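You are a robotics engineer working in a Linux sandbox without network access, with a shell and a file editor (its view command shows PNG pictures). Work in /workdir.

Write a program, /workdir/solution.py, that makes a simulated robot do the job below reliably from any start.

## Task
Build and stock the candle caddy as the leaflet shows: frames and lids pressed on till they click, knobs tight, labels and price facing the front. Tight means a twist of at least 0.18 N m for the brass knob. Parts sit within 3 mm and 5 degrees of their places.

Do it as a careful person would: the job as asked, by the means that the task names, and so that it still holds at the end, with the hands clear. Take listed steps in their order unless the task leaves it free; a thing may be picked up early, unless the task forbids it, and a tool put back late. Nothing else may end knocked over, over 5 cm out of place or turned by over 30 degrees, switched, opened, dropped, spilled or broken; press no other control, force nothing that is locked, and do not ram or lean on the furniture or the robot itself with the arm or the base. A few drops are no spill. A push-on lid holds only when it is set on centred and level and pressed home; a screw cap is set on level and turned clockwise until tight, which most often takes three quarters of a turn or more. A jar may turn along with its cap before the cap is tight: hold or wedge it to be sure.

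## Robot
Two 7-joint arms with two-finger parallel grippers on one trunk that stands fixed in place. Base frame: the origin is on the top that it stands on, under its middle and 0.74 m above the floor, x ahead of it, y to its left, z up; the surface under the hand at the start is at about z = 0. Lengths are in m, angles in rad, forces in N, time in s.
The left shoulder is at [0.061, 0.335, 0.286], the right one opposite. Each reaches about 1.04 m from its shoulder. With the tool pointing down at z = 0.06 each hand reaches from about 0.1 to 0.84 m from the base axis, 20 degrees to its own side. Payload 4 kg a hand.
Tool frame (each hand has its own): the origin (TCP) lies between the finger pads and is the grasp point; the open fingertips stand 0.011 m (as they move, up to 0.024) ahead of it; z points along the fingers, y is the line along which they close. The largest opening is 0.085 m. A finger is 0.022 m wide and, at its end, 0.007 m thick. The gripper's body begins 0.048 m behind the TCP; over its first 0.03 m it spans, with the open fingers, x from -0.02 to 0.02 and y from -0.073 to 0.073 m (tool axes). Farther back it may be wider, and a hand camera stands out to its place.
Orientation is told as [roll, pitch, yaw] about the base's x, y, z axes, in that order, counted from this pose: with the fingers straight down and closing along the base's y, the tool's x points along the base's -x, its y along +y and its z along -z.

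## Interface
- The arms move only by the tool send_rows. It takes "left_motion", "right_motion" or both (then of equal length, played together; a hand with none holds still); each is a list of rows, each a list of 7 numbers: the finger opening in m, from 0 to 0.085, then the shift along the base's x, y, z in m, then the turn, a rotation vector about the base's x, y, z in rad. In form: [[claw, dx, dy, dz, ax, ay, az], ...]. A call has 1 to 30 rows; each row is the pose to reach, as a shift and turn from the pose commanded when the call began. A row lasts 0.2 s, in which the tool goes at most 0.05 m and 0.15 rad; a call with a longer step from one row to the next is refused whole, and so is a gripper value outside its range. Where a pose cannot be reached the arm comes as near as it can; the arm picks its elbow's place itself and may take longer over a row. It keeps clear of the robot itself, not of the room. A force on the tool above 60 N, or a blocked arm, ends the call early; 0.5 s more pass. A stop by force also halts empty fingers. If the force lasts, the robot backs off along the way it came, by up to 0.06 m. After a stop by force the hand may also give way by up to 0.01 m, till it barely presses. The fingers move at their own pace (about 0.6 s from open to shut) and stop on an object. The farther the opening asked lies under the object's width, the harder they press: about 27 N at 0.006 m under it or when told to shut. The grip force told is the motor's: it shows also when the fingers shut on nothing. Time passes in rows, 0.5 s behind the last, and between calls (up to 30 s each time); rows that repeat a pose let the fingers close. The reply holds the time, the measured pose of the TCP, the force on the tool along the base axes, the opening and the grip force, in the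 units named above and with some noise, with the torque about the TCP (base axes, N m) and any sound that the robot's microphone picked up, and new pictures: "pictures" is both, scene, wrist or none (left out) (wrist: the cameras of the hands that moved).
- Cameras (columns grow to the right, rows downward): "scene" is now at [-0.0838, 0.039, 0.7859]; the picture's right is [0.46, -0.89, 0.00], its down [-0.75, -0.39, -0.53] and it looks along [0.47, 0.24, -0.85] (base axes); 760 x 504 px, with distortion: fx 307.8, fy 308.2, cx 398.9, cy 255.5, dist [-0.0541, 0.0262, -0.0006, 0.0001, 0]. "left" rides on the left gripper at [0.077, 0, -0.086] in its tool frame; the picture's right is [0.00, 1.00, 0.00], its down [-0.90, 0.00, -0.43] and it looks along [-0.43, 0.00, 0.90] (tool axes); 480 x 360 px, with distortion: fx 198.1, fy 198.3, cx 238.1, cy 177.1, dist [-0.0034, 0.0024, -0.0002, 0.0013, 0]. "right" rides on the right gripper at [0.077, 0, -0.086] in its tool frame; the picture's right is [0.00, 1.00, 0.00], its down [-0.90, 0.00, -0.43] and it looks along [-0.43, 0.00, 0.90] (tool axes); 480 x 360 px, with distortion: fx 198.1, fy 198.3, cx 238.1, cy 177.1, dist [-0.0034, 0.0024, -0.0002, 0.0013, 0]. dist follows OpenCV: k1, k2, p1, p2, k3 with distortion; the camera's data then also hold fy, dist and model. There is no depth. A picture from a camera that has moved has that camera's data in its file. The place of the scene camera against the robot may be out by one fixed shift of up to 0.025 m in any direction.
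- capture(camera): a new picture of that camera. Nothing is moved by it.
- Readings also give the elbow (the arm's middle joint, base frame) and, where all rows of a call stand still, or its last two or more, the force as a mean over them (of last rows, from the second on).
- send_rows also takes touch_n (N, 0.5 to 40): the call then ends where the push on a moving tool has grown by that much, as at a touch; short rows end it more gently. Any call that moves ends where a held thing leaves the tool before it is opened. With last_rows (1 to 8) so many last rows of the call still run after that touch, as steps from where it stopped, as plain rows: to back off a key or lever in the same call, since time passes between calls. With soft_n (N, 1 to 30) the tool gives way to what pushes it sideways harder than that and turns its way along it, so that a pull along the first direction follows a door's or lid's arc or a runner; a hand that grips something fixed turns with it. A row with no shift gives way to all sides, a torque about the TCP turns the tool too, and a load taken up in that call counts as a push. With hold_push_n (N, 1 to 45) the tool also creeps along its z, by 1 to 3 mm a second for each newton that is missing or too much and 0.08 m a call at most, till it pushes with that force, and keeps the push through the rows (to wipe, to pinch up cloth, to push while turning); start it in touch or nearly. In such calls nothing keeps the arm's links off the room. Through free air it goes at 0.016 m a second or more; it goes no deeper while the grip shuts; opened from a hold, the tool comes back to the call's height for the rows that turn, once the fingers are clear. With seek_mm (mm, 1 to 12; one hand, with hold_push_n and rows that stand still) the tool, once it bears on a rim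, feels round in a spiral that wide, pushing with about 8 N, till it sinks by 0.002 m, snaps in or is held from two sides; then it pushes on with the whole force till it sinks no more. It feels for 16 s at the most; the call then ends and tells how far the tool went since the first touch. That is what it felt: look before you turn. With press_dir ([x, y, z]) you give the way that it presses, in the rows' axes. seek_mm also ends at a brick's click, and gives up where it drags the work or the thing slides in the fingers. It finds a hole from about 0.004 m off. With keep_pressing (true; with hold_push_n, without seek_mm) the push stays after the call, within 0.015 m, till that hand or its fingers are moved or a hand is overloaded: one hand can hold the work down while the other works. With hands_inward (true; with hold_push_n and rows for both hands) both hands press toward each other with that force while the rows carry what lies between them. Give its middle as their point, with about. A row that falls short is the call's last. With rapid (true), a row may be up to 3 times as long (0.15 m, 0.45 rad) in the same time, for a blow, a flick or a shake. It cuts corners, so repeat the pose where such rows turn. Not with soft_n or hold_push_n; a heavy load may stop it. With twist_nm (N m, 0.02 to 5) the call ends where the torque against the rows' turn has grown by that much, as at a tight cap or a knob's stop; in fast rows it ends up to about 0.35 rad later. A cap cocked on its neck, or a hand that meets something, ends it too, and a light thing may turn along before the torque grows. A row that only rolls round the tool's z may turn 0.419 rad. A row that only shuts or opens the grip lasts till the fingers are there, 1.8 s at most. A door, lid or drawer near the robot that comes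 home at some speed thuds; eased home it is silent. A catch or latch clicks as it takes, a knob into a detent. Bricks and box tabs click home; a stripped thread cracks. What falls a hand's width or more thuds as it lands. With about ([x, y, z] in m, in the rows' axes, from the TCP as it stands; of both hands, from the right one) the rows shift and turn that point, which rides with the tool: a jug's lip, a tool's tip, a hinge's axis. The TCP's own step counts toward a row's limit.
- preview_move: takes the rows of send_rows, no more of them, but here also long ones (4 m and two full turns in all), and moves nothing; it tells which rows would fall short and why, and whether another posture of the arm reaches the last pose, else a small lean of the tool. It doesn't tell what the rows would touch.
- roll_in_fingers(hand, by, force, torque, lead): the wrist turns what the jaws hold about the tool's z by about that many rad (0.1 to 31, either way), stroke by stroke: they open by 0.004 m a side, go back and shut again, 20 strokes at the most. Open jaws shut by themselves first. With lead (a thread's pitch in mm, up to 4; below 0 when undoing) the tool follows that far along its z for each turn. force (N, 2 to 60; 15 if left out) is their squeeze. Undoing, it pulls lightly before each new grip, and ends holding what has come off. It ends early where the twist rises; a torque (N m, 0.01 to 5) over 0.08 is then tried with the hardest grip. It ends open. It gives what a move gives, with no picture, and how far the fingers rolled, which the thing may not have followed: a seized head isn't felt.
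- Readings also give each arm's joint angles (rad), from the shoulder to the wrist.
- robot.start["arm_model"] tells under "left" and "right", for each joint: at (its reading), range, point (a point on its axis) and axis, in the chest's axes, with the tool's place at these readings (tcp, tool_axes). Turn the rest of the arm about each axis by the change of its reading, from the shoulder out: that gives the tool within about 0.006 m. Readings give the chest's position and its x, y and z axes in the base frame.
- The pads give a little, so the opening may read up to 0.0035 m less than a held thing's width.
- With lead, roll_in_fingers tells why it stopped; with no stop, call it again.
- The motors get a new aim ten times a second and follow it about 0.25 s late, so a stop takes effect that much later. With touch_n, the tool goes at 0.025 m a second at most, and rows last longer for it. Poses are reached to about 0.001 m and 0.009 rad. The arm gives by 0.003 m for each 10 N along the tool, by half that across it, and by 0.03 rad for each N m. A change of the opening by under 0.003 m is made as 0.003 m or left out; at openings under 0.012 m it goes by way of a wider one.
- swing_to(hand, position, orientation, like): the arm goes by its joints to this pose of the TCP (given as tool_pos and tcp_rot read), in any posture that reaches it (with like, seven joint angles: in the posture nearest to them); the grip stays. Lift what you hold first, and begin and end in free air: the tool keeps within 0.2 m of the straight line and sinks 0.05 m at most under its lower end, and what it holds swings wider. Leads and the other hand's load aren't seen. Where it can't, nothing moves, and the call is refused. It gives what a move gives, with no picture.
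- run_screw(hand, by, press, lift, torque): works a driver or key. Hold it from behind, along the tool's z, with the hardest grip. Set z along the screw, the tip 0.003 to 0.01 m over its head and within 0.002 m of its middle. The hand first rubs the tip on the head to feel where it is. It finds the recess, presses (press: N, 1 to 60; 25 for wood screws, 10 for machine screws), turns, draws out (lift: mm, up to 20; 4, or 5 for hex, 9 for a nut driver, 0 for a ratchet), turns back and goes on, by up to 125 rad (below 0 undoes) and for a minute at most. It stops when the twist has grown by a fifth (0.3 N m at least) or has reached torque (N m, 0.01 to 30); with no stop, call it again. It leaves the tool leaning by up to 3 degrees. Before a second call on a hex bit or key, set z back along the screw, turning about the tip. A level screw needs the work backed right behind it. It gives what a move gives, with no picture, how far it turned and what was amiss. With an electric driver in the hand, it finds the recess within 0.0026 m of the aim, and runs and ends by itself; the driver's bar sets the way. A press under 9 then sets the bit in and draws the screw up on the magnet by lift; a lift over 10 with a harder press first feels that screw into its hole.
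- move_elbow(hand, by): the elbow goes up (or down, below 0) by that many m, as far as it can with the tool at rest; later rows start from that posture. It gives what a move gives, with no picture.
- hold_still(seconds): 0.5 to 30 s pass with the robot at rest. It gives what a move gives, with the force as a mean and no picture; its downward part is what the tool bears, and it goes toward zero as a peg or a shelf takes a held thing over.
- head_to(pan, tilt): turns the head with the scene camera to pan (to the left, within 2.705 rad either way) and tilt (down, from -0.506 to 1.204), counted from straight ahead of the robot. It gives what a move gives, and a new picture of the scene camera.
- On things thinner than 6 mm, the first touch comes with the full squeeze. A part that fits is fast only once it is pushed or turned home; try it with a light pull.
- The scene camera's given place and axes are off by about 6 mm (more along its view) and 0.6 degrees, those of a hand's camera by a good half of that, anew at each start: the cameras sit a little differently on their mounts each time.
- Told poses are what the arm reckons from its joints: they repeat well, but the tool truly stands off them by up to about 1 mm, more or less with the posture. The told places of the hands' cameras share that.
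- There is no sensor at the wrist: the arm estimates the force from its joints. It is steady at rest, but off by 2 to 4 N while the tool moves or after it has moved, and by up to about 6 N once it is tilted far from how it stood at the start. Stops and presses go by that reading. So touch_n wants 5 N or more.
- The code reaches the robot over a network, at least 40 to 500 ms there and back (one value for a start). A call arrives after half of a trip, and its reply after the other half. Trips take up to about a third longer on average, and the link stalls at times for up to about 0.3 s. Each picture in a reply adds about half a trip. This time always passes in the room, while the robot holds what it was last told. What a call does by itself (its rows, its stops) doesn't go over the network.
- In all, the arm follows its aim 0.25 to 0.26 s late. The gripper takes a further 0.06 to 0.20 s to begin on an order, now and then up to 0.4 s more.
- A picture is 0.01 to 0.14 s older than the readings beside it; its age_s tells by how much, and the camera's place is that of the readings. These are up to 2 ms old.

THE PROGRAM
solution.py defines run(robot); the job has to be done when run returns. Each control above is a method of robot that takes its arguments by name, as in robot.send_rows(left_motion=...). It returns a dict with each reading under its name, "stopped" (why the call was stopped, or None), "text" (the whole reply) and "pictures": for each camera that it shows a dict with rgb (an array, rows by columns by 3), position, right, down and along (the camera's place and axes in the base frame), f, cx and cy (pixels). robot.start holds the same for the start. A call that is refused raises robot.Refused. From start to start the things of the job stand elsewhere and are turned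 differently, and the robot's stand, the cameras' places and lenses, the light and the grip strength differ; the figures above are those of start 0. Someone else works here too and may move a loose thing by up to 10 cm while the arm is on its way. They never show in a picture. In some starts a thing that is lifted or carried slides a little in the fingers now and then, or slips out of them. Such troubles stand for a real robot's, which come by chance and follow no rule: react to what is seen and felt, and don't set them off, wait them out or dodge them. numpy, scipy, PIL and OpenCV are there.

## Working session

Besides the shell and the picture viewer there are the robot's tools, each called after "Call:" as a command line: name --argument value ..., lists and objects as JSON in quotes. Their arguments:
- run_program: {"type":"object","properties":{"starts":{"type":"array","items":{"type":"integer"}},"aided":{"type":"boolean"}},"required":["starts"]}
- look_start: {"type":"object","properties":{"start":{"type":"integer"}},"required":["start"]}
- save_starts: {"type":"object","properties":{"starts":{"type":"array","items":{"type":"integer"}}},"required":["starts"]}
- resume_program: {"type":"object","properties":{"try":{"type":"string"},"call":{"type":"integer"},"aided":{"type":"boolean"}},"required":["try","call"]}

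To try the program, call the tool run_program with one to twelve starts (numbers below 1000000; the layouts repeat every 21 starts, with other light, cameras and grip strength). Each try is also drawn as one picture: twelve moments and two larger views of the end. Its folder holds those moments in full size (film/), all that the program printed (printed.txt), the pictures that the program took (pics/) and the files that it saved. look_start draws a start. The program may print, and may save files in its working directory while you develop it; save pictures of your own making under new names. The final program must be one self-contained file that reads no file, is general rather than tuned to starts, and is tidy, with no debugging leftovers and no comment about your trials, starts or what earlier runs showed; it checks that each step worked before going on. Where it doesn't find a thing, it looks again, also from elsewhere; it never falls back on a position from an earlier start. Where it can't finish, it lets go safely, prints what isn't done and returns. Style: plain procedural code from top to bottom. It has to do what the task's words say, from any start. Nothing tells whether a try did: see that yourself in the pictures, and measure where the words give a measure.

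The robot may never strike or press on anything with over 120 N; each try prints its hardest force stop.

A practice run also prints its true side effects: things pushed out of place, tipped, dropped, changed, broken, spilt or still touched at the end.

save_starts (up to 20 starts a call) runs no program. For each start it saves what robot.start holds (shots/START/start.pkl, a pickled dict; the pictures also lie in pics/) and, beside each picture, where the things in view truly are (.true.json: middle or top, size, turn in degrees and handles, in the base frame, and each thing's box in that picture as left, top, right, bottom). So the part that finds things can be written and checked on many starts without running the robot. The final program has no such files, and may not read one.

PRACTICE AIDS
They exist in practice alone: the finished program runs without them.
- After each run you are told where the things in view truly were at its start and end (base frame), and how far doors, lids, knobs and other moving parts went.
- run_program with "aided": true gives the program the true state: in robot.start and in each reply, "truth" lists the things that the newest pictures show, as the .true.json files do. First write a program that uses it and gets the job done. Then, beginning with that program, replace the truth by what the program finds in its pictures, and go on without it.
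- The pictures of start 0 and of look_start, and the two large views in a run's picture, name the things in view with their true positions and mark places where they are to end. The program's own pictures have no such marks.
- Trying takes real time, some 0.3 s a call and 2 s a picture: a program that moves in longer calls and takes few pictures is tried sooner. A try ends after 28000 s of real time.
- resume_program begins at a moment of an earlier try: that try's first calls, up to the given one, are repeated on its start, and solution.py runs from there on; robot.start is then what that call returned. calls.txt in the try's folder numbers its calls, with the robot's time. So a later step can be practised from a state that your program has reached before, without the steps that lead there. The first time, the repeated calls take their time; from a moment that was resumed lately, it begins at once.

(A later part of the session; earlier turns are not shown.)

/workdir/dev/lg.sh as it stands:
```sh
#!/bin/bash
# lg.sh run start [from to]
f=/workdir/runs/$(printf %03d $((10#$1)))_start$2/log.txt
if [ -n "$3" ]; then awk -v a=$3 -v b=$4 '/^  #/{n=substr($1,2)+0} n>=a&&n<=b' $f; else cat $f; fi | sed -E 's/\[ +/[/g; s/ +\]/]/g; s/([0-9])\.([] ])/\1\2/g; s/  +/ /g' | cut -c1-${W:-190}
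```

```bash
cd /workdir; dev/lg.sh 21 0 296 420 | grep -v "^ plan" | grep -v "^ #.* l 1 p" | cut -c1-170 | head -64
```

```text
 #296 t441 l 3 {'touch_n': 6} p[355.1 80.3 249.3] F[-0 0 -1] gap16.0 q3 -0.48 q7 0.78
 #297 t443 l 2 {'touch_n': 6} p[355.2 80.2 222.9] F[-1 -0 0] gap16.0 q3 -0.48 q7 0.76 STOP stopped in row 2 (left hand): the force on the tool changed by as much as was a
 #298 t446 l 10 {'hold_push_n': 24} p[355.7 79.3 219.7] F[-4 3 22] gap16.0 q3 -0.48 q7 0.76 HEARD snap
 - let_go
 #300 t450 l 5 p[355.2 79.9 294.5] F[-1 -0 -0] gap32.4 q3 -0.49 q7 0.81
!!! MISHAP ('the left hand fell short',) call 300 follow < glide < rise < let_go < install < persist < run
 - fetch
 #301 t451 l 2 p[355.5 81.2 306.3] F[-1 -1 -2] gap32.4 q3 -0.49 q7 0.82
 fit@303 frame q0.98 n57 x1 moved [0.7 -0 -0] [-0 0 10] at [355 81.9 12] ERR -0.0 0.9 -0.0 yaw 0.6 tilt 0
 #304 t456 l 6 {'touch_n': 6} p[354.9 82.4 220.9] F[0 -1 1] gap32.4 q3 -0.48 q7 0.76
 fit@309 frame q0.96 n54 x1 moved [0.7 0.2 0] [0 0 3] at [354.8 82.7 12] ERR -0.2 1.7 -0.0 yaw 0.8 tilt 0
 #310 t462 l 5 p[354.9 81.8 307.1] F[-0 0 -2] gap16.0 q3 -0.49 q7 0.82 HEARD pop
 - set_down
 #311 t463 l 2 p[355.2 80.8 270.9] F[0 -2 -0] gap16.0 q3 -0.49 q7 0.81
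 fit@313 frame HELD q0.61 n54 x5 moved [3.5 -0.2 16] [-0 17 -3] at [355 77.6 45.5] ERR -0.0 4.6 -16.5 yaw 0.9 tilt 7
 fit@313 base NONE q0.44 n31 x5 moved [-4.4 -0.2 -0] [0 0 -7] at [364.9 221.5 -0] ERR 0.8 20.9 -0.0 yaw -0.4 tilt 0
!!! MISHAP ('the base is not where it was',) call 313 sight < set_down < install < persist < run
 - search
 #314 t468 l 14 p[426.6 200.8 308.5] F[-0 0 -2] gap16.0 q3 -0.21 q7 0.01
 #317 t474 l 21 p[320 220.3 368.2] F[-1 0 -2] gap16.0 q3 -0.29 q7 2.31
 #318 t476 l 6 p[298.3 225.9 307.7] F[-1 -0 -2] gap16.0 q3 -0.26 q7 2.77
 #321 t483 l 21 p[391.4 222.6 367.4] F[-1 -1 -2] gap16.0 q3 -0.24 q7 0.60
 #322 t485 l 10 p[432.5 225.7 307.9] F[-2 -1 -3] gap16.0 q3 -0.15 q7 -0.30
 #325 t491 l 18 p[250.9 704.6 398.9] F[-1 -1 -2] gap16.0 q3 0.48 q7 0.09
 #328 t494 l 7 p[428.9 531.4 399.5] F[0 0 -2] gap16.0 q3 0.20 q7 0.05
 #331 t498 l 7 p[478 288.4 400] F[-2 0 -2] gap16.0 q3 -0.08 q7 -0.00
 #334 t502 l 7 p[381.2 60.6 400] F[0 -0 -2] gap16.0 q3 -0.35 q7 -0.05
 #337 t505 l 6 p[192.3 -67.5 399.8] F[0 0 -2] gap16.0 q3 -0.65 q7 -0.13
 #340 t509 l 5 p[205.5 102.7 399.1] F[-1 0 -2] gap16.0 q3 -0.41 q7 0.16
 #343 t512 l 6 p[317.7 250.3 399.8] F[-0 -0 -1] gap16.0 q3 -0.10 q7 0.04
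 #346 t514 l 6 p[308 435.3 399] F[-1 -1 -2] gap16.0 q3 0.21 q7 -0.07
 #349 t517 l 6 p[181.9 570.4 399.3] F[1 -1 -3] gap16.0 q3 0.51 q7 -0.20
 #352 t522 l 8 p[436.2 716.9 400] F[0 0 -2] gap16.0 q3 0.58 q7 0.18
 #355 t526 l 9 p[588.3 437 399.6] F[-0 -0 -3] gap16.0 q3 0.37 q7 0.13
 #358 t530 l 9 p[556.6 121.1 399.8] F[-0 0 -2] gap16.0 q3 0.18 q7 0.06
 #361 t534 l 9 p[351.2 -125.4 399.8] F[-0 0 -2] gap16.0 q3 0.01 q7 0.01
!!! MISHAP ('the base is nowhere to be seen',) call 363 search < recover < persist < run
 - search
 #364 t539 l 13 p[427.4 199.1 308.1] F[0 1 -0] gap16.0 q3 0.26 q7 0.12
 #367 t546 l 21 p[320.7 219.1 368.1] F[-0 0 -2] gap16.0 q3 0.09 q7 2.27
 #368 t548 l 6 p[297.9 225 308.6] F[0 0 -2] gap16.0 q3 0.11 q7 2.72
 #371 t554 l 21 p[392.6 221.2 368.7] F[-2 -0 -3] gap16.0 q3 0.11 q7 0.63
 #372 t556 l 10 p[433.1 225.3 307.9] F[0 -0 -1] gap16.0 q3 0.28 q7 -0.21
 #375 t562 l 18 p[250.9 703.6 400.2] F[-1 -1 -2] gap16.0 q3 0.87 q7 0.17
 #378 t565 l 7 p[429.8 530.1 400.1] F[0 0 -2] gap16.0 q3 0.58 q7 0.10
 #381 t569 l 7 p[477.3 289.6 399.8] F[-1 -0 -1] gap16.0 q3 0.28 q7 0.06
 #384 t572 l 7 p[380.6 58 400.5] F[-1 -0 -2] gap16.0 q3 0.05 q7 0.01
 #387 t575 l 7 p[193 -68.1 399.3] F[-0 -2 -2] gap16.0 q3 -0.23 q7 -0.03
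 #390 t579 l 5 p[206.3 102.3 398.9] F[-2 -0 -2] gap16.0 q3 -0.10 q7 0.04
 #393 t582 l 6 p[318.9 250.4 400.1] F[-1 -1 -1] gap16.0 q3 0.24 q7 -0.07
 #396 t585 l 6 p[308.7 435.3 399.3] F[-1 -1 -1] gap16.0 q3 0.54 q7 -0.22
 #399 t588 l 6 p[182.6 570.5 399.5] F[1 -0 -1] gap16.0 q3 0.76 q7 -0.41
 #402 t592 l 8 p[436 716.8 400.3] F[-0 -1 -3] gap16.0 q3 0.99 q7 0.32
 #405 t597 l 9 p[589.8 438.3 399] F[-1 -1 -1] gap16.0 q3 0.86 q7 0.29
 #408 t601 l 10 p[557.1 119.3 400.2] F[-1 0 -1] gap16.0 q3 0.72 q7 0.22
 #411 t605 l 9 p[352.7 -125.4 400.5] F[-0 -0 -2] gap16.0 q3 0.56 q7 0.18
!!! MISHAP ('the base is nowhere to be seen',) call 413 search < recover < persist < run
 - search
 #414 t610 l 13 p[427.2 200.3 308.3] F[-1 -1 -2] gap16.0 q3 0.77 q7 0.24
 #417 t616 l 21 p[320.4 218.9 368.3] F[0 -0 -2] gap16.0 q3 0.60 q7 2.18
 #418 t618 l 6 p[298.6 225.1 308.7] F[-0 -1 -1] gap16.0 q3 0.61 q7 2.61
```

```bash
cd /workdir && wc -l src/* && cat dev/mk.sh dev/lg.sh
```

```text
   86 src/10_head.py
   33 src/20_solids.py
  104 src/22_parts.py
  256 src/30_arms.py
  174 src/40_fit.py
   65 src/45_pose.py
  106 src/50_find.py
  209 src/55_look.py
  107 src/60_plan.py
  125 src/70_handle.py
  117 src/80_steps.py
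   54 src/90_run.py
 1436 total
#!/bin/bash
# mk.sh: final build; mk.sh log [experiment file]: with logging
cd /workdir
if [ -n "$1" ]; then cat src/*.py dev/log.py $2 > solution.py; else cat src/*.py > solution.py; fi
python3 -m py_compile solution.py && (python3 -m pyflakes solution.py 2>/dev/null | head)
#!/bin/bash
# lg.sh run start [from to]
f=/workdir/runs/$(printf %03d $((10#$1)))_start$2/log.txt
if [ -n "$3" ]; then awk -v a=$3 -v b=$4 '/^  #/{n=substr($1,2)+0} n>=a&&n<=b' $f; else cat $f; fi | sed -E 's/\[ +/[/g; s/ +\]/]/g; s/([0-9])\.([] ])/\1\2/g; s/  +/ /g' | cut -c1-${W:-190}
```

```bash
cd /workdir && cat src/10_head* src/20_solids* src/22_parts*
```

```text
"""Builds and stocks the candle caddy."""
from collections import namedtuple
from itertools import product

import cv2
import numpy as np
from scipy.ndimage import gaussian_filter1d
from scipy.spatial.transform import Rotation

PI = np.pi
DOWN = np.diag([-1.0, 1.0, -1.0])      # tool axes with the fingers straight down

# What the program knows while it runs; filled in by run().
state = {}


class Mishap(Exception):
    """Something went wrong; the step has to be begun again."""


# ---------------------------------------------------------------- geometry

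def frame(at=(0, 0, 0), axes=np.eye(3)):
    pose = np.eye(4)
    pose[:3, :3], pose[:3, 3] = axes, at
    return pose


def turn(x=0.0, y=0.0, z=0.0):
    return Rotation.from_rotvec([x, y, z]).as_matrix()


def upright(x, y, z, yaw):
    return frame((x, y, z), turn(z=yaw))


def inverse(pose):
    return frame(-pose[:3, :3].T @ pose[:3, 3], pose[:3, :3].T)


def apply(pose, points):
    return np.asarray(points, float) @ pose[:3, :3].T + pose[:3, 3]


def yaw_of(pose):
    return np.arctan2(pose[1, 0] - pose[0, 1], pose[0, 0] + pose[1, 1])


def lean_of(pose):
    return np.arccos(np.clip(pose[2, 2], -1, 1))


def wrap(angle):
    return (angle + PI) % (2 * PI) - PI


def unit(vector):
    return vector / np.linalg.norm(vector, axis=-1, keepdims=True)


def turn_between(a, b):
    """Rotation vector, in base axes, that takes the axes of pose a to those of pose b."""
    return Rotation.from_matrix(b[:3, :3] @ a[:3, :3].T).as_rotvec()


def distance(a, b):
    return np.linalg.norm(a[:3, 3] - b[:3, 3])


def apart(a, b):
    """The level distance between two poses."""
    return np.linalg.norm(a[:2, 3] - b[:2, 3])


def shifted(pose, by):
    return frame(pose[:3, 3] + by, pose[:3, :3])


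def above(pose, height):
    return shifted(pose, (0, 0, height))


def around(count):
    return np.arange(count) * 2 * PI / count


# ---------------------------------------------------------------- shapes of the parts

# Colours as shares of the table's colour. Nothing is measured against "unknown".
PAINTS = {"table": (1.0, 1.0, 1.0), "iron": (0.29, 0.28, 0.27), "hole": (0.08, 0.08, 0.08),
          "oak": (0.88, 0.72, 0.48), "walnut": (0.52, 0.35, 0.28), "brass": (0.72, 0.52, 0.1),
          "brown": (0.33, 0.22, 0.13), "green": (0.24, 0.32, 0.23), "wax": (0.6, 0.55, 0.45),
          "label": (0.92, 0.9, 0.84), "steel": (0.6, 0.6, 0.6), "slate": (0.17, 0.17, 0.17),
          "unknown": (0.0, 0.0, 0.0)}
PAINT_INDEX = {name: i for i, name in enumerate(PAINTS)}
COLOURS = np.array(list(PAINTS.values()))


def block(x, y, z, paint):
    """A box given by its three ranges."""
    ranges = np.array([x, y, z], float)
    return {"pose": frame(ranges.mean(1)), "half": np.abs(ranges[:, 1] - ranges[:, 0]) / 2,
            "round": False, "bore": 0.0, "paint": PAINT_INDEX[paint]}


def rod(a, b, radius, paint, bore=0.0):
    """A cylinder from a to b, a tube if it has a bore."""
    a, b = np.array(a, float), np.array(b, float)
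    z = unit(b - a)
    x = unit(np.cross((0, 1, 0) if abs(z[1]) < 0.9 else (1, 0, 0), z))
    return {"pose": frame((a + b) / 2, np.column_stack([x, np.cross(z, x), z])),
            "half": np.array([radius, radius, np.linalg.norm(b - a) / 2]),
            "round": True, "bore": bore, "paint": PAINT_INDEX[paint]}


def disc(x, y, z, radius, paint, bore=0.0):
    return rod((x, y, z[0]), (x, y, z[1]), radius, paint, bore)



def fence(half_x, half_y, foot, top):
    """A rail on balusters round a tray."""
    solids = []
    for side in (-1, 1):
        solids += [rod((-half_x, side * half_y, top), (half_x, side * half_y, top), 0.0018, "iron"),
                   rod((side * half_x, -half_y, top), (side * half_x, half_y, top), 0.0018, "iron")]
        solids += [disc(x, side * half_y, (foot, top), 0.0008, "iron") for x in np.linspace(-half_x, half_x, 9)]
    return solids


def jar(colour):
    """A candle; its glossy side mirrors the table, so only rim and wax show their edges."""
    return [disc(0, 0, (0.0476, 0.062), 0.0235, colour, bore=0.0205), disc(0, 0, (0, 0.0486), 0.0206, "wax"),
            disc(0, 0, (0, 0.0612), 0.0236, "unknown", bore=0.0233)]


# Each part stands on z = 0 of its own frame. The caddy's length is x, and its front faces -y.
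SIDES = (-1, 1)
POST_X, POST_Y = 0.145, 0.042
SHAPES = {
    "base": [block((-0.14, 0.14), (-0.05, 0.05), (0.010, 0.0117), "iron"),
             block((-0.0358, 0.0358), (-0.064, -0.05), (0.004, 0.018), "iron"),
             block((-0.0315, 0.0315), (-0.0606, -0.0546), (0.0179, 0.01805), "hole")]
    + fence(0.128, 0.047, 0.0117, 0.0347)
    + [block((i * 0.138, i * 0.152), (-0.05, 0.05), (0, 0.011), "iron") for i in SIDES]
    + [disc(i * POST_X, j * POST_Y, (0.011, 0.036), 0.0062, "iron") for i in SIDES for j in SIDES]
    + [disc(i * POST_X, j * POST_Y, (0.0359, 0.03605), 0.0032, "hole") for i in SIDES for j in SIDES],
    "tier": [block((-0.1403, 0.1403), (-0.029, 0.029), (0, 0.003), "iron")]
    + fence(0.1206, 0.028, 0.003, 0.025)
    + [block((i * 0.1497, i * 0.158), (-0.029, 0.029), (0, 0.003), "iron") for i in SIDES]
    + [block((i * 0.13, i * 0.155), (j * 0.0097, j * 0.0288), (0, 0.003), "iron") for i in SIDES for j in SIDES],
    "frame": [block((-0.003, 0.003), (-0.008, 0.008), (0.1155, 0.2225), "iron"),
              block((-0.006, 0.006), (-0.029, 0.029), (0.110, 0.1157), "iron"),
              disc(0, 0, (0.2225, 0.25), 0.003, "steel")]
    + [disc(0, j * POST_Y, (0, 0.057), 0.0026, "iron") for j in SIDES]
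    + [disc(0, j * POST_Y, (0.022, 0.0257), 0.0056, "iron") for j in SIDES]
    + [rod((0, j * POST_Y, 0.057), (0, j * 0.0225, 0.110), 0.0026, "iron") for j in SIDES],
    "bar": [block((-0.163, 0.163), (-0.0109, 0.0109), (0, 0.0158), "walnut")]
    + [disc(i * POST_X, 0, (0.0157, 0.01585), 0.0049, "hole") for i in SIDES],
    "brown candle": jar("brown"),
    "green candle": jar("green"),
    "lid": [disc(0, 0, (0.007, 0.0158), 0.0245, "oak"), disc(0, 0, (0.0158, 0.017), 0.0233, "oak"),
            disc(0, 0, (0, 0.007), 0.019, "unknown")],
    "knob": [disc(0, 0, (0, 0.019), 0.0125, "brass"), disc(0, 0, (0.019, 0.024), 0.0083, "brass")],
    "sign": [block((-0.03, 0.03), (-0.002, 0.002), (0, 0.034), "oak"),
             block((-0.03, 0.03), (-0.0021, -0.002), (0, 0.034), "slate")],
    "stand": [block((-0.0398, 0.0398), (-0.0198, 0.0198), (0, 0.0176), "oak")],
    "rack": [block((-0.073, 0.073), (-0.06, 0.06), (0, 0.028), "oak")],
}


def tip_of(gap):
    """How far the fingertips stand ahead of the tool point."""
    return 0.011 + 0.013 * (1 - min(gap / 0.085, 1) ** 2.3)


def hand_solids(gap):
    """Fingers, linkage, body, wrist and camera, in the tool's frame."""
    tip, inner = tip_of(gap), gap / 2
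    solids = [disc(0, 0, (-0.15, -0.078), 0.04, "unknown"), disc(0, 0, (-0.35, -0.14), 0.047, "unknown"),
              block((-0.02, 0.02), (-0.064 - gap / 9, 0.064 + gap / 9), (-0.1, -0.048), "unknown"),
              block((0.03, 0.1), (-0.05, 0.05), (-0.14, -0.09), "unknown")]
    for side in SIDES:
        solids += [block((-0.011, 0.011), (side * inner, side * (inner + 0.008)), (tip - 0.02, tip), "unknown"),
                   block((-0.012, 0.012), (side * inner, side * (inner + 0.015)), (tip - 0.04, tip - 0.018), "unknown"),
                   block((-0.02, 0.02), (side * (inner - 0.004), side * (inner + 0.03)), (-0.05, tip - 0.038), "unknown")]
    return solids


def surface_points(solids, spacing=0.007):
    """Points spread over the surfaces of solids."""
    clouds = []
    for solid in solids:
        half = solid["half"]
        grid = np.stack(np.meshgrid(*(np.linspace(-1, 1, int(2 * h / spacing) + 2) for h in half)), -1).reshape(-1, 3)
        grid = grid[np.abs(grid).max(1) == 1]
        if solid["round"]:
            grid[:, :2] *= np.abs(grid[:, :2]).max(1, keepdims=True) / (np.hypot(grid[:, :1], grid[:, 1:2]) + 1e-9)
        clouds.append(apply(solid["pose"], grid * half))
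    cloud = np.vstack(clouds)
    return cloud[np.unique(np.round(cloud / 0.003), axis=0, return_index=True)[1]]


def bounds_of(points):
    return block(*zip(points.min(0), points.max(0)), "unknown")


def nearest(solids, points):
    """The least distance between solids and points; below zero where a point lies inside."""
    least = np.inf
    for solid in solids:
        local = np.abs(apply(inverse(solid["pose"]), points))
        if solid["round"]:
            beyond = np.column_stack([np.hypot(local[:, 0], local[:, 1]), local[:, 2]]) - solid["half"][1:]
        else:
            beyond = local - solid["half"]
        gaps = np.linalg.norm(np.maximum(beyond, 0), axis=1) + np.minimum(beyond.max(1), 0)
        least = min(least, gaps.min(initial=np.inf))
    return least


SURFACES = {kind: surface_points(solids) for kind, solids in SHAPES.items()}
```

```bash
cd /workdir && cat src/30_arms* src/40_fit*
```

```text
# ---------------------------------------------------------------- moving the arms

HANDS = ("left", "right")
UPPER_ARM, FOREARM, WRIST_TO_TOOL = 0.42, 0.314, 0.31
OPEN = 0.085
CLEAR_HEIGHT = 0.38                    # a hand this high passes over everything on the table
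TOUCH = 6


def call(control, **arguments):
    """Uses one of the robot's controls and keeps its readings."""
    try:
        reply = getattr(state["robot"], control)(**arguments)
    except state["robot"].Refused as refusal:
        raise Mishap(f"{control} was refused: {refusal}") from None
    state["readings"].update(reply)
    state["heard"] += str(reply.get("heard", ""))
    load = state["load"]
    if load:
        put(load["thing"], tool(load["hand"]) @ load["held"])
    return reply


def put(thing, pose):
    """Notes a thing's new pose; what stands in or on it goes along."""
    for other in state["things"]:
        if other["support"] is thing:
            put(other, pose @ inverse(thing["pose"]) @ other["pose"])
    thing["pose"] = pose


def reading(hand, name):
    return np.array(state["readings"][hand + "_" + name], float)


def tool(hand):
    return frame(reading(hand, "tool_pos"), Rotation.from_euler("xyz", reading(hand, "tcp_rot")).as_matrix() @ DOWN)


def pointing(at, heading, lean=0.0):
    """A tool pose with the camera on the side of heading; the hand leans to that side by lean."""
    return frame(at, turn(z=heading + PI) @ turn(y=-lean) @ DOWN)


def heading_of(pose):
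    return np.arctan2(pose[1, 0], pose[0, 0])


def posture(hand, pose):
    """The joint angles for a tool pose with the elbow up, or None if that is out of easy reach."""
    wrist = pose[:3, 3] - WRIST_TO_TOOL * pose[:3, 2] - state["shoulder"][hand]
    reach = np.linalg.norm(wrist)
    if not 0.255 < reach < 0.712:
        return None
    bearing = np.arctan2(wrist[1], wrist[0])
    elbow = np.arccos((reach ** 2 - UPPER_ARM ** 2 - FOREARM ** 2) / (2 * UPPER_ARM * FOREARM))
    slope = np.arccos(wrist[2] / reach) + np.arccos((reach ** 2 + FOREARM ** 2 - UPPER_ARM ** 2) / (2 * reach * FOREARM))
    local = (turn(z=bearing) @ turn(y=slope)).T @ pose[:3, :3]
    twist, bend = np.arctan2(local[1, 2], local[0, 2]), np.arccos(local[2, 2])
    roll = np.arctan2(-local[2, 1], local[2, 0])
    if not (0.25 < bend < 1.95 and abs(roll) < 2.85 and abs(twist) < PI / 2):
        return None
    mirror = 1 if hand == "left" else -1
    return np.array([-mirror * bearing, slope - elbow, 0, elbow, mirror * twist, bend, mirror * roll])


def follow(hand, poses, gap=None, **options):
    """Sends the tool through poses, one row each. Returns whether a touch ended the move."""
    state["gap"][hand] = state["gap"][hand] if gap is None else gap
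    for first in range(0, len(poses), 21):
        aim, some = state["aim"][hand], poses[first:first + 21]
        rows = [[float(v) for v in (state["gap"][hand], *(pose[:3, 3] - aim[:3, 3]), *turn_between(aim, pose))]
                for pose in some]
        stopped = call("send_rows", **{hand + "_motion": rows}, **options)["stopped"]
        now = tool(hand)
        miss = max(distance(now, some[-1]), 0.1 * np.linalg.norm(turn_between(now, some[-1])))
        state["aim"][hand] = now if stopped or miss > 0.0015 else some[-1]
        if state["load"] and not holding():
            raise Mishap(f"the {state['load']['thing']['kind']} has slipped out")
        if stopped and "touch_n" in options:
            return True
        if (stopped or miss > 0.01) and "hold_push_n" not in options:
            raise Mishap(stopped or f"the {hand} hand fell short")
    return False


def holding():
    load = state["load"]
    return bool(load) and reading(load["hand"], "finger_gap") > load["width"] - 0.005


def line(start, goal, step=0.04):
    """Poses on the straight way from start to goal."""
    rotation = turn_between(start, goal)
    count = int(max(distance(start, goal) / step, np.linalg.norm(rotation) / 0.13)) + 1
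    return [frame(start[:3, 3] + share * (goal[:3, 3] - start[:3, 3]), turn(*(share * rotation)) @ start[:3, :3])
            for share in np.arange(1, count + 1) / count]


def glide(hand, goal, step=0.04, **options):
    return follow(hand, line(state["aim"][hand], goal, step), **options)


def settle(hand, goal, point=(0, 0, 0)):
    """Trims what the arm misses goal by, as it shows at a point that rides with the tool."""
    for _ in range(4):
        miss, twist = apply(goal, point) - apply(tool(hand), point), turn_between(tool(hand), goal)
        twist *= np.linalg.norm(twist) > 0.006
        if np.linalg.norm(miss[:2]) < 0.0004 and not twist.any():
            break
        aim = state["aim"][hand]
        axes = turn(*(0.8 * twist)) @ aim[:3, :3]
        glide(hand, frame(apply(aim, point) + 0.8 * miss - axes @ point, axes))


def lower(hand, goal, **options):
    """Goes level to above goal and then down to it."""
    aim = state["aim"][hand]
    over = above(goal, max(0, aim[2, 3] - goal[2, 3]))
    return follow(hand, line(aim, over) + line(over, goal, 0.02), **options)


def rise(hand, by):
    glide(hand, above(state["aim"][hand], by), 0.02)


def set_gap(hand, gap):
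    """Opens or shuts the fingers; returns the opening that they come to."""
    follow(hand, [state["aim"][hand]], gap)
    return float(reading(hand, "finger_gap"))


def polar(hand, pose):
    """Radius, bearing and height of a tool pose round its shoulder, and its roll, pitch and yaw."""
    x, y, _ = pose[:3, 3] - state["shoulder"][hand]
    angles = Rotation.from_matrix(pose[:3, :3] @ DOWN).as_euler("xyz")
    joints = posture(hand, pose)
    roll = (reading(hand, "joint angles") if joints is None else joints)[6] * (1 if hand == "left" else -1)
    middle = np.arctan2(y, x) - PI - roll
    return np.array([np.hypot(x, y), np.arctan2(y, x), pose[2, 3], *angles[:2], middle + wrap(angles[2] - middle)])


def pose_at(hand, corner):
    radius, bearing, height, *angles = corner
    at = state["shoulder"][hand][:2] + radius * np.array([np.cos(bearing), np.sin(bearing)])
    return frame((*at, height), Rotation.from_euler("xyz", angles).as_matrix() @ DOWN)


def arc(hand, corners):
    """Poses along a path given by polar corners."""
    poses = []
    for a, b in zip(corners, corners[1:]):
        length = np.linalg.norm((b - a)[:3] * (1, max(a[0], b[0]), 1))
        count = int(np.ceil(max(length / 0.04, np.linalg.norm((b - a)[3:]) / 0.12) - 0.01))
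        poses += [pose_at(hand, corner) for corner in np.linspace(a, b, count + 1)[1:]]
    return poses


def rests_on(thing, other):
    """Whether a thing is the other, or stands in or on it."""
    return thing is not None and (thing is other or rests_on(thing["support"], other))


def obstacles(but=None):
    """Points on the fixtures and on all things but one and what that carries."""
    return np.vstack([state["fixtures"]] + [apply(thing["pose"], SURFACES[thing["kind"]])
                                            for thing in state["things"] if not rests_on(thing, but)])


def clearance(solids, pose, points):
    """The room between points and solids that ride on a tool at pose."""
    local = apply(inverse(pose), points)
    corners = np.vstack([apply(solid["pose"], CORNERS * solid["half"]) for solid in solids])
    close = np.all((local > corners.min(0) - 0.05) & (local < corners.max(0) + 0.05), axis=1)
    return min(nearest(solids, local[close]), 0.05)


def moving_solids(hand, load):
    """A hand and what it holds, in the tool's frame."""
    if not load:
        return hand_solids(state["gap"][hand])
    box = bounds_of(SURFACES[load["thing"]["kind"]])
    return hand_solids(load["width"]) + [dict(box, pose=load["held"] @ box["pose"])]


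def detours(a, b):
    """Corners between two polar ones: first plain ways up, round and down, then ways picked at random."""
    lowest = max(a[2], b[2])
    for margin in (0.03, 0.015):
        for height in np.arange(lowest, 0.56, 0.03):
            for most, least in ((1, 0), (0.52, 0.28), (0.42, 0.36), (0.3, 0.2)):
                yield margin, [np.r_[np.clip(end[0], least, most), end[1], height, end[3:]] for end in (a, b)]
    chance = np.random.default_rng(0)
    for _ in range(600):
        up, down = (end + chance.uniform(-1, 1, 6) * (0.08, 0.1, 0, 0, 0, 0) * chance.integers(2)
                    + (0, 0, chance.uniform(0, 0.25), 0, 0, 0) for end in (a, b))
        via = a + (b - a) * chance.uniform(size=6)
        via[[0, 2]] = chance.uniform(0.25, 0.62), lowest + chance.uniform(0, 0.2)
        yield 0.015, [up, via, down]


def route(hand, start, goal, load=None):
    """A clear way from start to goal for a hand and its load, or None."""
    solids, points = moving_solids(hand, load), obstacles(load and load["thing"])
    a, b = polar(hand, start), polar(hand, goal)
    rooms = [clearance(solids, pose, points) for pose in (start, goal)]
    for margin, corners in detours(a, b):
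        poses = arc(hand, [a, *corners, b])
        joints = [posture(hand, pose) for pose in poses[2:]]
        if any(angles is None for angles in joints) or np.abs(np.diff(joints, axis=0)).max(initial=0) > 1:
            continue
        if all(clearance(solids, pose, points) > min([margin] + [
                room - 0.002 + 0.15 * apart(pose, end) for room, end in zip(rooms, (start, goal))]) for pose in poses):
            return poses or [goal]
    return None


def swing(hand, goal):
    """Lifts the empty hand clear and takes it by its joints to a high pose, with the elbow up."""
    now = polar(hand, state["aim"][hand])
    if now[2] < CLEAR_HEIGHT - 0.01:
        clear = pose_at(hand, np.r_[np.clip(now[0], 0.25, 0.45), now[1], CLEAR_HEIGHT, now[3:]])
        follow(hand, route(hand, state["aim"][hand], clear) or line(state["aim"][hand], clear))
    stopped = call("swing_to", hand=hand, position=goal[:3, 3].tolist(), like=posture(hand, goal).tolist(),
                   orientation=Rotation.from_matrix(goal[:3, :3] @ DOWN).as_euler("xyz").tolist())["stopped"]
    state["aim"][hand] = tool(hand)
    if stopped:
        raise Mishap(stopped)


def park(hand):
    """Raises an arm out of the other's way."""
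    if hand not in state["parked"]:
        bearing = 0.0 if hand == "right" else 1.0
        at = state["shoulder"][hand][:2] + 0.36 * np.array([np.cos(bearing), np.sin(bearing)])
        swing(hand, pointing((*at, 0.66), bearing, -0.6))
        state["parked"].add(hand)


def travel(hand, goal, gap=None):
    """Takes a hand to goal, clear of everything, while the other is parked."""
    park(HANDS[hand == "left"])
    state["gap"][hand] = state["gap"][hand] if gap is None else gap
    poses = None if hand in state["parked"] else route(hand, state["aim"][hand], goal, state["load"])
    if not state["load"] and (poses is None or (abs(reading(hand, "joint angles")[2]) > 0.6 and len(poses) > 5)):
        end = polar(hand, goal)
        high = pose_at(hand, np.r_[np.clip(end[0], 0.3, 0.42), end[1], max(end[2], CLEAR_HEIGHT), 0, 0, end[5]])
        if posture(hand, high) is None:
            high = pointing(high[:3, 3], end[1])
        state["parked"].discard(hand)
        swing(hand, high)
        poses = route(hand, state["aim"][hand], goal)
    if poses is None:
        raise Mishap(f"the {hand} hand has no clear way")
    follow(hand, poses)
# ---------------------------------------------------------------- fitting shapes to pictures

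CORNERS = np.array([(x, y, z) for x in (-1, 1) for y in (-1, 1) for z in (-1, 1)], float)
SWELL = -0.1                           # pixels by which dark things seem larger


def project(view, points, camera=None):
    """Pixels of base-frame points."""
    q = apply(inverse(view["camera"] if camera is None else camera), points)
    depth = np.maximum(q[..., 2], 1e-3)
    x, y = np.clip(q[..., 0] / depth, -2, 2), np.clip(q[..., 1] / depth, -2, 2)
    k1, k2, p1, p2, k3 = view["dist"]
    r2 = x * x + y * y
    gain = 1 + r2 * (k1 + r2 * (k2 + r2 * k3))
    lens = view["lens"]
    return np.stack([lens[0, 0] * (x * gain + 2 * p1 * x * y + p2 * (r2 + 2 * x * x)) + lens[0, 2],
                     lens[1, 1] * (y * gain + p1 * (r2 + 2 * y * y) + 2 * p2 * x * y) + lens[1, 2]], -1)


def rays_of(view, pixels):
    flat = cv2.undistortPoints(pixels.reshape(-1, 1, 2).astype(float), view["lens"], view["dist"])[:, 0]
    return unit(np.column_stack([flat, np.ones(len(flat))]) @ view["camera"][:3, :3].T)


def in_picture(view, pixels, margin):
    rows, columns = view["rgb"].shape[:2]
    return np.all((pixels > margin) & (pixels < np.array([columns, rows]) - 1 - margin), -1)


def sample(picture, pixels):
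    """The picture's values at a 2-d array of pixels."""
    pixels = pixels.astype(np.float32)
    return cv2.remap(picture, pixels[..., 0], pixels[..., 1], cv2.INTER_CUBIC, borderMode=cv2.BORDER_REPLICATE)


def round_span(origin, rays, radius):
    a = rays[:, 0] ** 2 + rays[:, 1] ** 2
    b = rays[:, :2] @ origin[:2]
    square = b * b - a * (origin[:2] @ origin[:2] - radius ** 2)
    root = np.sqrt(np.where(square > 0, square, np.nan))
    return (-b - root) / a, (-b + root) / a


def cast(view, scene, pixels):
    """Paint and distance of the first solid behind each pixel. A scene is a list of (solids, pose)."""
    flat = pixels.reshape(-1, 2)
    rays, eye = rays_of(view, flat), view["camera"][:3, 3]
    paint, depth = np.zeros(len(flat), int), np.full(len(flat), np.inf)
    for solids, pose in scene:
        poses = pose @ np.array([solid["pose"] for solid in solids])
        halves = np.array([solid["half"] for solid in solids])
        outlines = project(view, np.einsum("sij,skj->ski", poses[:, :3, :3], halves[:, None] * CORNERS)
                           + poses[:, None, :3, 3])
        for solid, place, low, high in zip(solids, poses, outlines.min(1) - 4, outlines.max(1) + 4):
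            some = np.flatnonzero((flat[:, 0] > low[0]) & (flat[:, 0] < high[0])
                                  & (flat[:, 1] > low[1]) & (flat[:, 1] < high[1]))
            if len(some) == 0:
                continue
            origin, local = (eye - place[:3, 3]) @ place[:3, :3], rays[some] @ place[:3, :3] + 1e-12
            a, b = (-solid["half"] - origin) / local, (solid["half"] - origin) / local
            enter, leave = np.minimum(a, b).max(1), np.maximum(a, b).min(1)
            if solid["round"]:
                a, b = round_span(origin, local, solid["half"][0])
                enter, leave = np.maximum(enter, a), np.minimum(leave, b)
            if solid["bore"]:
                a, b = round_span(origin, local, solid["bore"])
                enter = np.where((enter > a) & (enter < b), b, enter)
            hit = (enter < leave) & (enter > 0) & (enter < depth[some])
            paint[some[hit]], depth[some[hit]] = solid["paint"], enter[hit]
    return paint.reshape(pixels.shape[:-1]), depth.reshape(pixels.shape[:-1])


def edges_of(solid, eye, focal):
    """Points on a solid's edges (in shares of its half sizes), their directions, and a wire's half width."""
    half, points, directions = solid["half"], [], []
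    pixel = np.linalg.norm(eye) / focal
    spacing = 2.5 * pixel

    def line(through, axis):
        count = int(max(1, 2 * half[axis] / spacing))
        along = np.tile(np.array(through, float), (count, 1))
        along[:, axis] = (np.arange(count) + 0.5) * 2 / count - 1
        points.append(along)
        directions.append(np.tile(np.eye(3)[axis], (count, 1)))

    if solid["round"]:
        for radius in (r for r in (half[0], solid["bore"]) if r > 2 * pixel):
            angles = np.linspace(0, 2 * PI, int(max(10, 2 * PI * radius / spacing)), endpoint=False)
            x, y = np.cos(angles), np.sin(angles)
            for end in (-1, 1):
                points.append(np.column_stack([x * radius / half[0], y * radius / half[0], np.full(len(x), end)]))
                directions.append(np.column_stack([-y, x, np.zeros(len(x))]))
        for side in (-1, 1):
            angle = np.arctan2(eye[1], eye[0]) + side * np.arccos(min(1, half[0] / np.hypot(*eye[:2])))
            line((np.cos(angle), np.sin(angle), 0), 2)
    else:
        for axis in range(3):
            for corner in CORNERS[CORNERS[:, axis] > 0]:
                line(corner, axis)
    steps = sum(map(len, points))
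    if solid["round"] and half[0] < min(2.5 * pixel, half[2]):
        line((0, 0, 0), 2)
    points = np.vstack(points)
    return points, np.vstack(directions), np.where(np.arange(len(points)) < steps, 0.0, half[0])


def expected_edges(view, solids, pose, others):
    """The places where a part should show a clear step of colour, or a thin wire, in a view."""
    eye, focal = view["camera"][:3, 3], view["lens"][0, 0]
    parts = []
    for index, solid in enumerate(solids):
        shares, directions, wire = edges_of(solid, apply(inverse(pose @ solid["pose"]), eye), focal)
        parts.append((apply(solid["pose"], shares * solid["half"]), directions @ solid["pose"][:3, :3].T, wire,
                      shares, np.full(len(wire), index)))
    points, directions, wire, shares, owner = (np.concatenate(column) for column in zip(*parts))
    world = apply(pose, points)
    pixels = project(view, world)
    along = project(view, apply(pose, points + 1e-4 * directions)) - pixels
    away = np.linalg.norm(world - eye, axis=1)
    scene = [(solids, pose)] + others
    keep = np.flatnonzero(in_picture(view, pixels, 5) & (np.linalg.norm(along, axis=1) * away > 2e-5 * focal))
    if len(keep):
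        keep = keep[cast(view, scene, pixels[keep])[1] > away[keep] - 0.0005 - 4 * wire[keep]]
    if len(keep) == 0:
        return None
    normal = unit(along[keep])[:, ::-1] * (1, -1)
    width = np.linalg.norm(project(view, world[keep] + wire[keep, None] * unit(
        np.cross(directions[keep] @ pose[:3, :3].T, world[keep] - eye))) - pixels[keep], axis=1)
    steps = np.array([-3.0, -2.0, -1.0, -0.1, 0.1, 1.0, 2.0, 3.0])
    offsets = steps + np.sign(steps) * 1.15 * width[:, None]
    paint = cast(view, scene, pixels[keep, None] + offsets[..., None] * normal[:, None])[0]
    own = np.array([solid["paint"] for solid in solids])[owner[keep]]
    before, after = paint[:, 0], np.where(width > 0, own, paint[:, -1])
    contrast = COLOURS[after] - COLOURS[before]
    clean = (paint[:, :4] == paint[:, :1]).all(1) & (paint[:, 4:] == paint[:, -1:]).all(1)
    clean &= np.where(width > 0, paint[:, 0] == paint[:, -1], True) & (paint != PAINT_INDEX["unknown"]).all(1)
    light = np.minimum(COLOURS[before].sum(1), COLOURS[after].sum(1)) > 1.3
    contrast -= light[:, None] * contrast.mean(1, keepdims=True)       # shade is as dark as these: go by hue
    clean &= np.linalg.norm(contrast, axis=1) > np.where(light, 0.15, 0.3)
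    if not clean.any():
        return None
    keep = keep[clean]
    return {"points": points[keep], "pixels": pixels[keep], "normal": normal[clean], "width": width[clean],
            "contrast": contrast[clean], "shares": shares[keep], "owner": owner[keep]}


def find_edges(view, edges, reach):
    """Searches across each expected edge; adds where the picture has it and whether it was there."""
    offsets = np.arange(-reach - 4, reach + 4.1, 0.5)
    normal = edges["normal"]
    across = edges["pixels"][:, None] + offsets[None, :, None] * normal[:, None]
    along = (normal[:, ::-1] * (1, -1))[:, None]
    colours = sum(sample(view["rgb"], across + side * along) for side in (-0.8, 0, 0.8)) / 3
    profile = np.einsum("nkc,nc->nk", colours, edges["contrast"]) / (edges["contrast"] ** 2).sum(1)[:, None]
    step = 7 * gaussian_filter1d(profile, 1.6, axis=1, order=1, mode="nearest")
    ridge = -22 * gaussian_filter1d(profile, 2.6, axis=1, order=2, mode="nearest")
    response = np.where(edges["width"][:, None] > 0, ridge, step)
    peaks = (response >= np.roll(response, 1, 1)) & (response > np.roll(response, -1, 1)) & (np.abs(offsets) <= reach)
    merit = np.where(peaks, np.minimum(response, 0.7) * (1 - 0.5 * (offsets / reach) ** 2), 0)
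    best, rows = np.clip(merit.argmax(1), 1, len(offsets) - 2), np.arange(len(normal))
    left, middle, right = (response[rows, best + k] for k in (-1, 0, 1))
    found = (merit.max(1) > 0) & (middle > 0.18)
    offset = offsets[best] + 0.25 * (left - right) / np.minimum(left - 2 * middle + right, -1e-6)
    offset = np.where(found, offset, 0)
    return dict(edges, found=found, target=edges["pixels"] + offset[:, None] * normal,
                swell=np.where(edges["width"] > 0, 0, np.sign(edges["contrast"].sum(1).round(3))))


def misses(view, edges, pose, swell, camera=None):
    """Pixels by which the found edges lie off the part's; dark things seem larger by swell."""
    pixels = project(view, apply(pose, edges["points"]), camera)
    return ((edges["target"] - pixels) * edges["normal"]).sum(1) - swell * edges["swell"]
```

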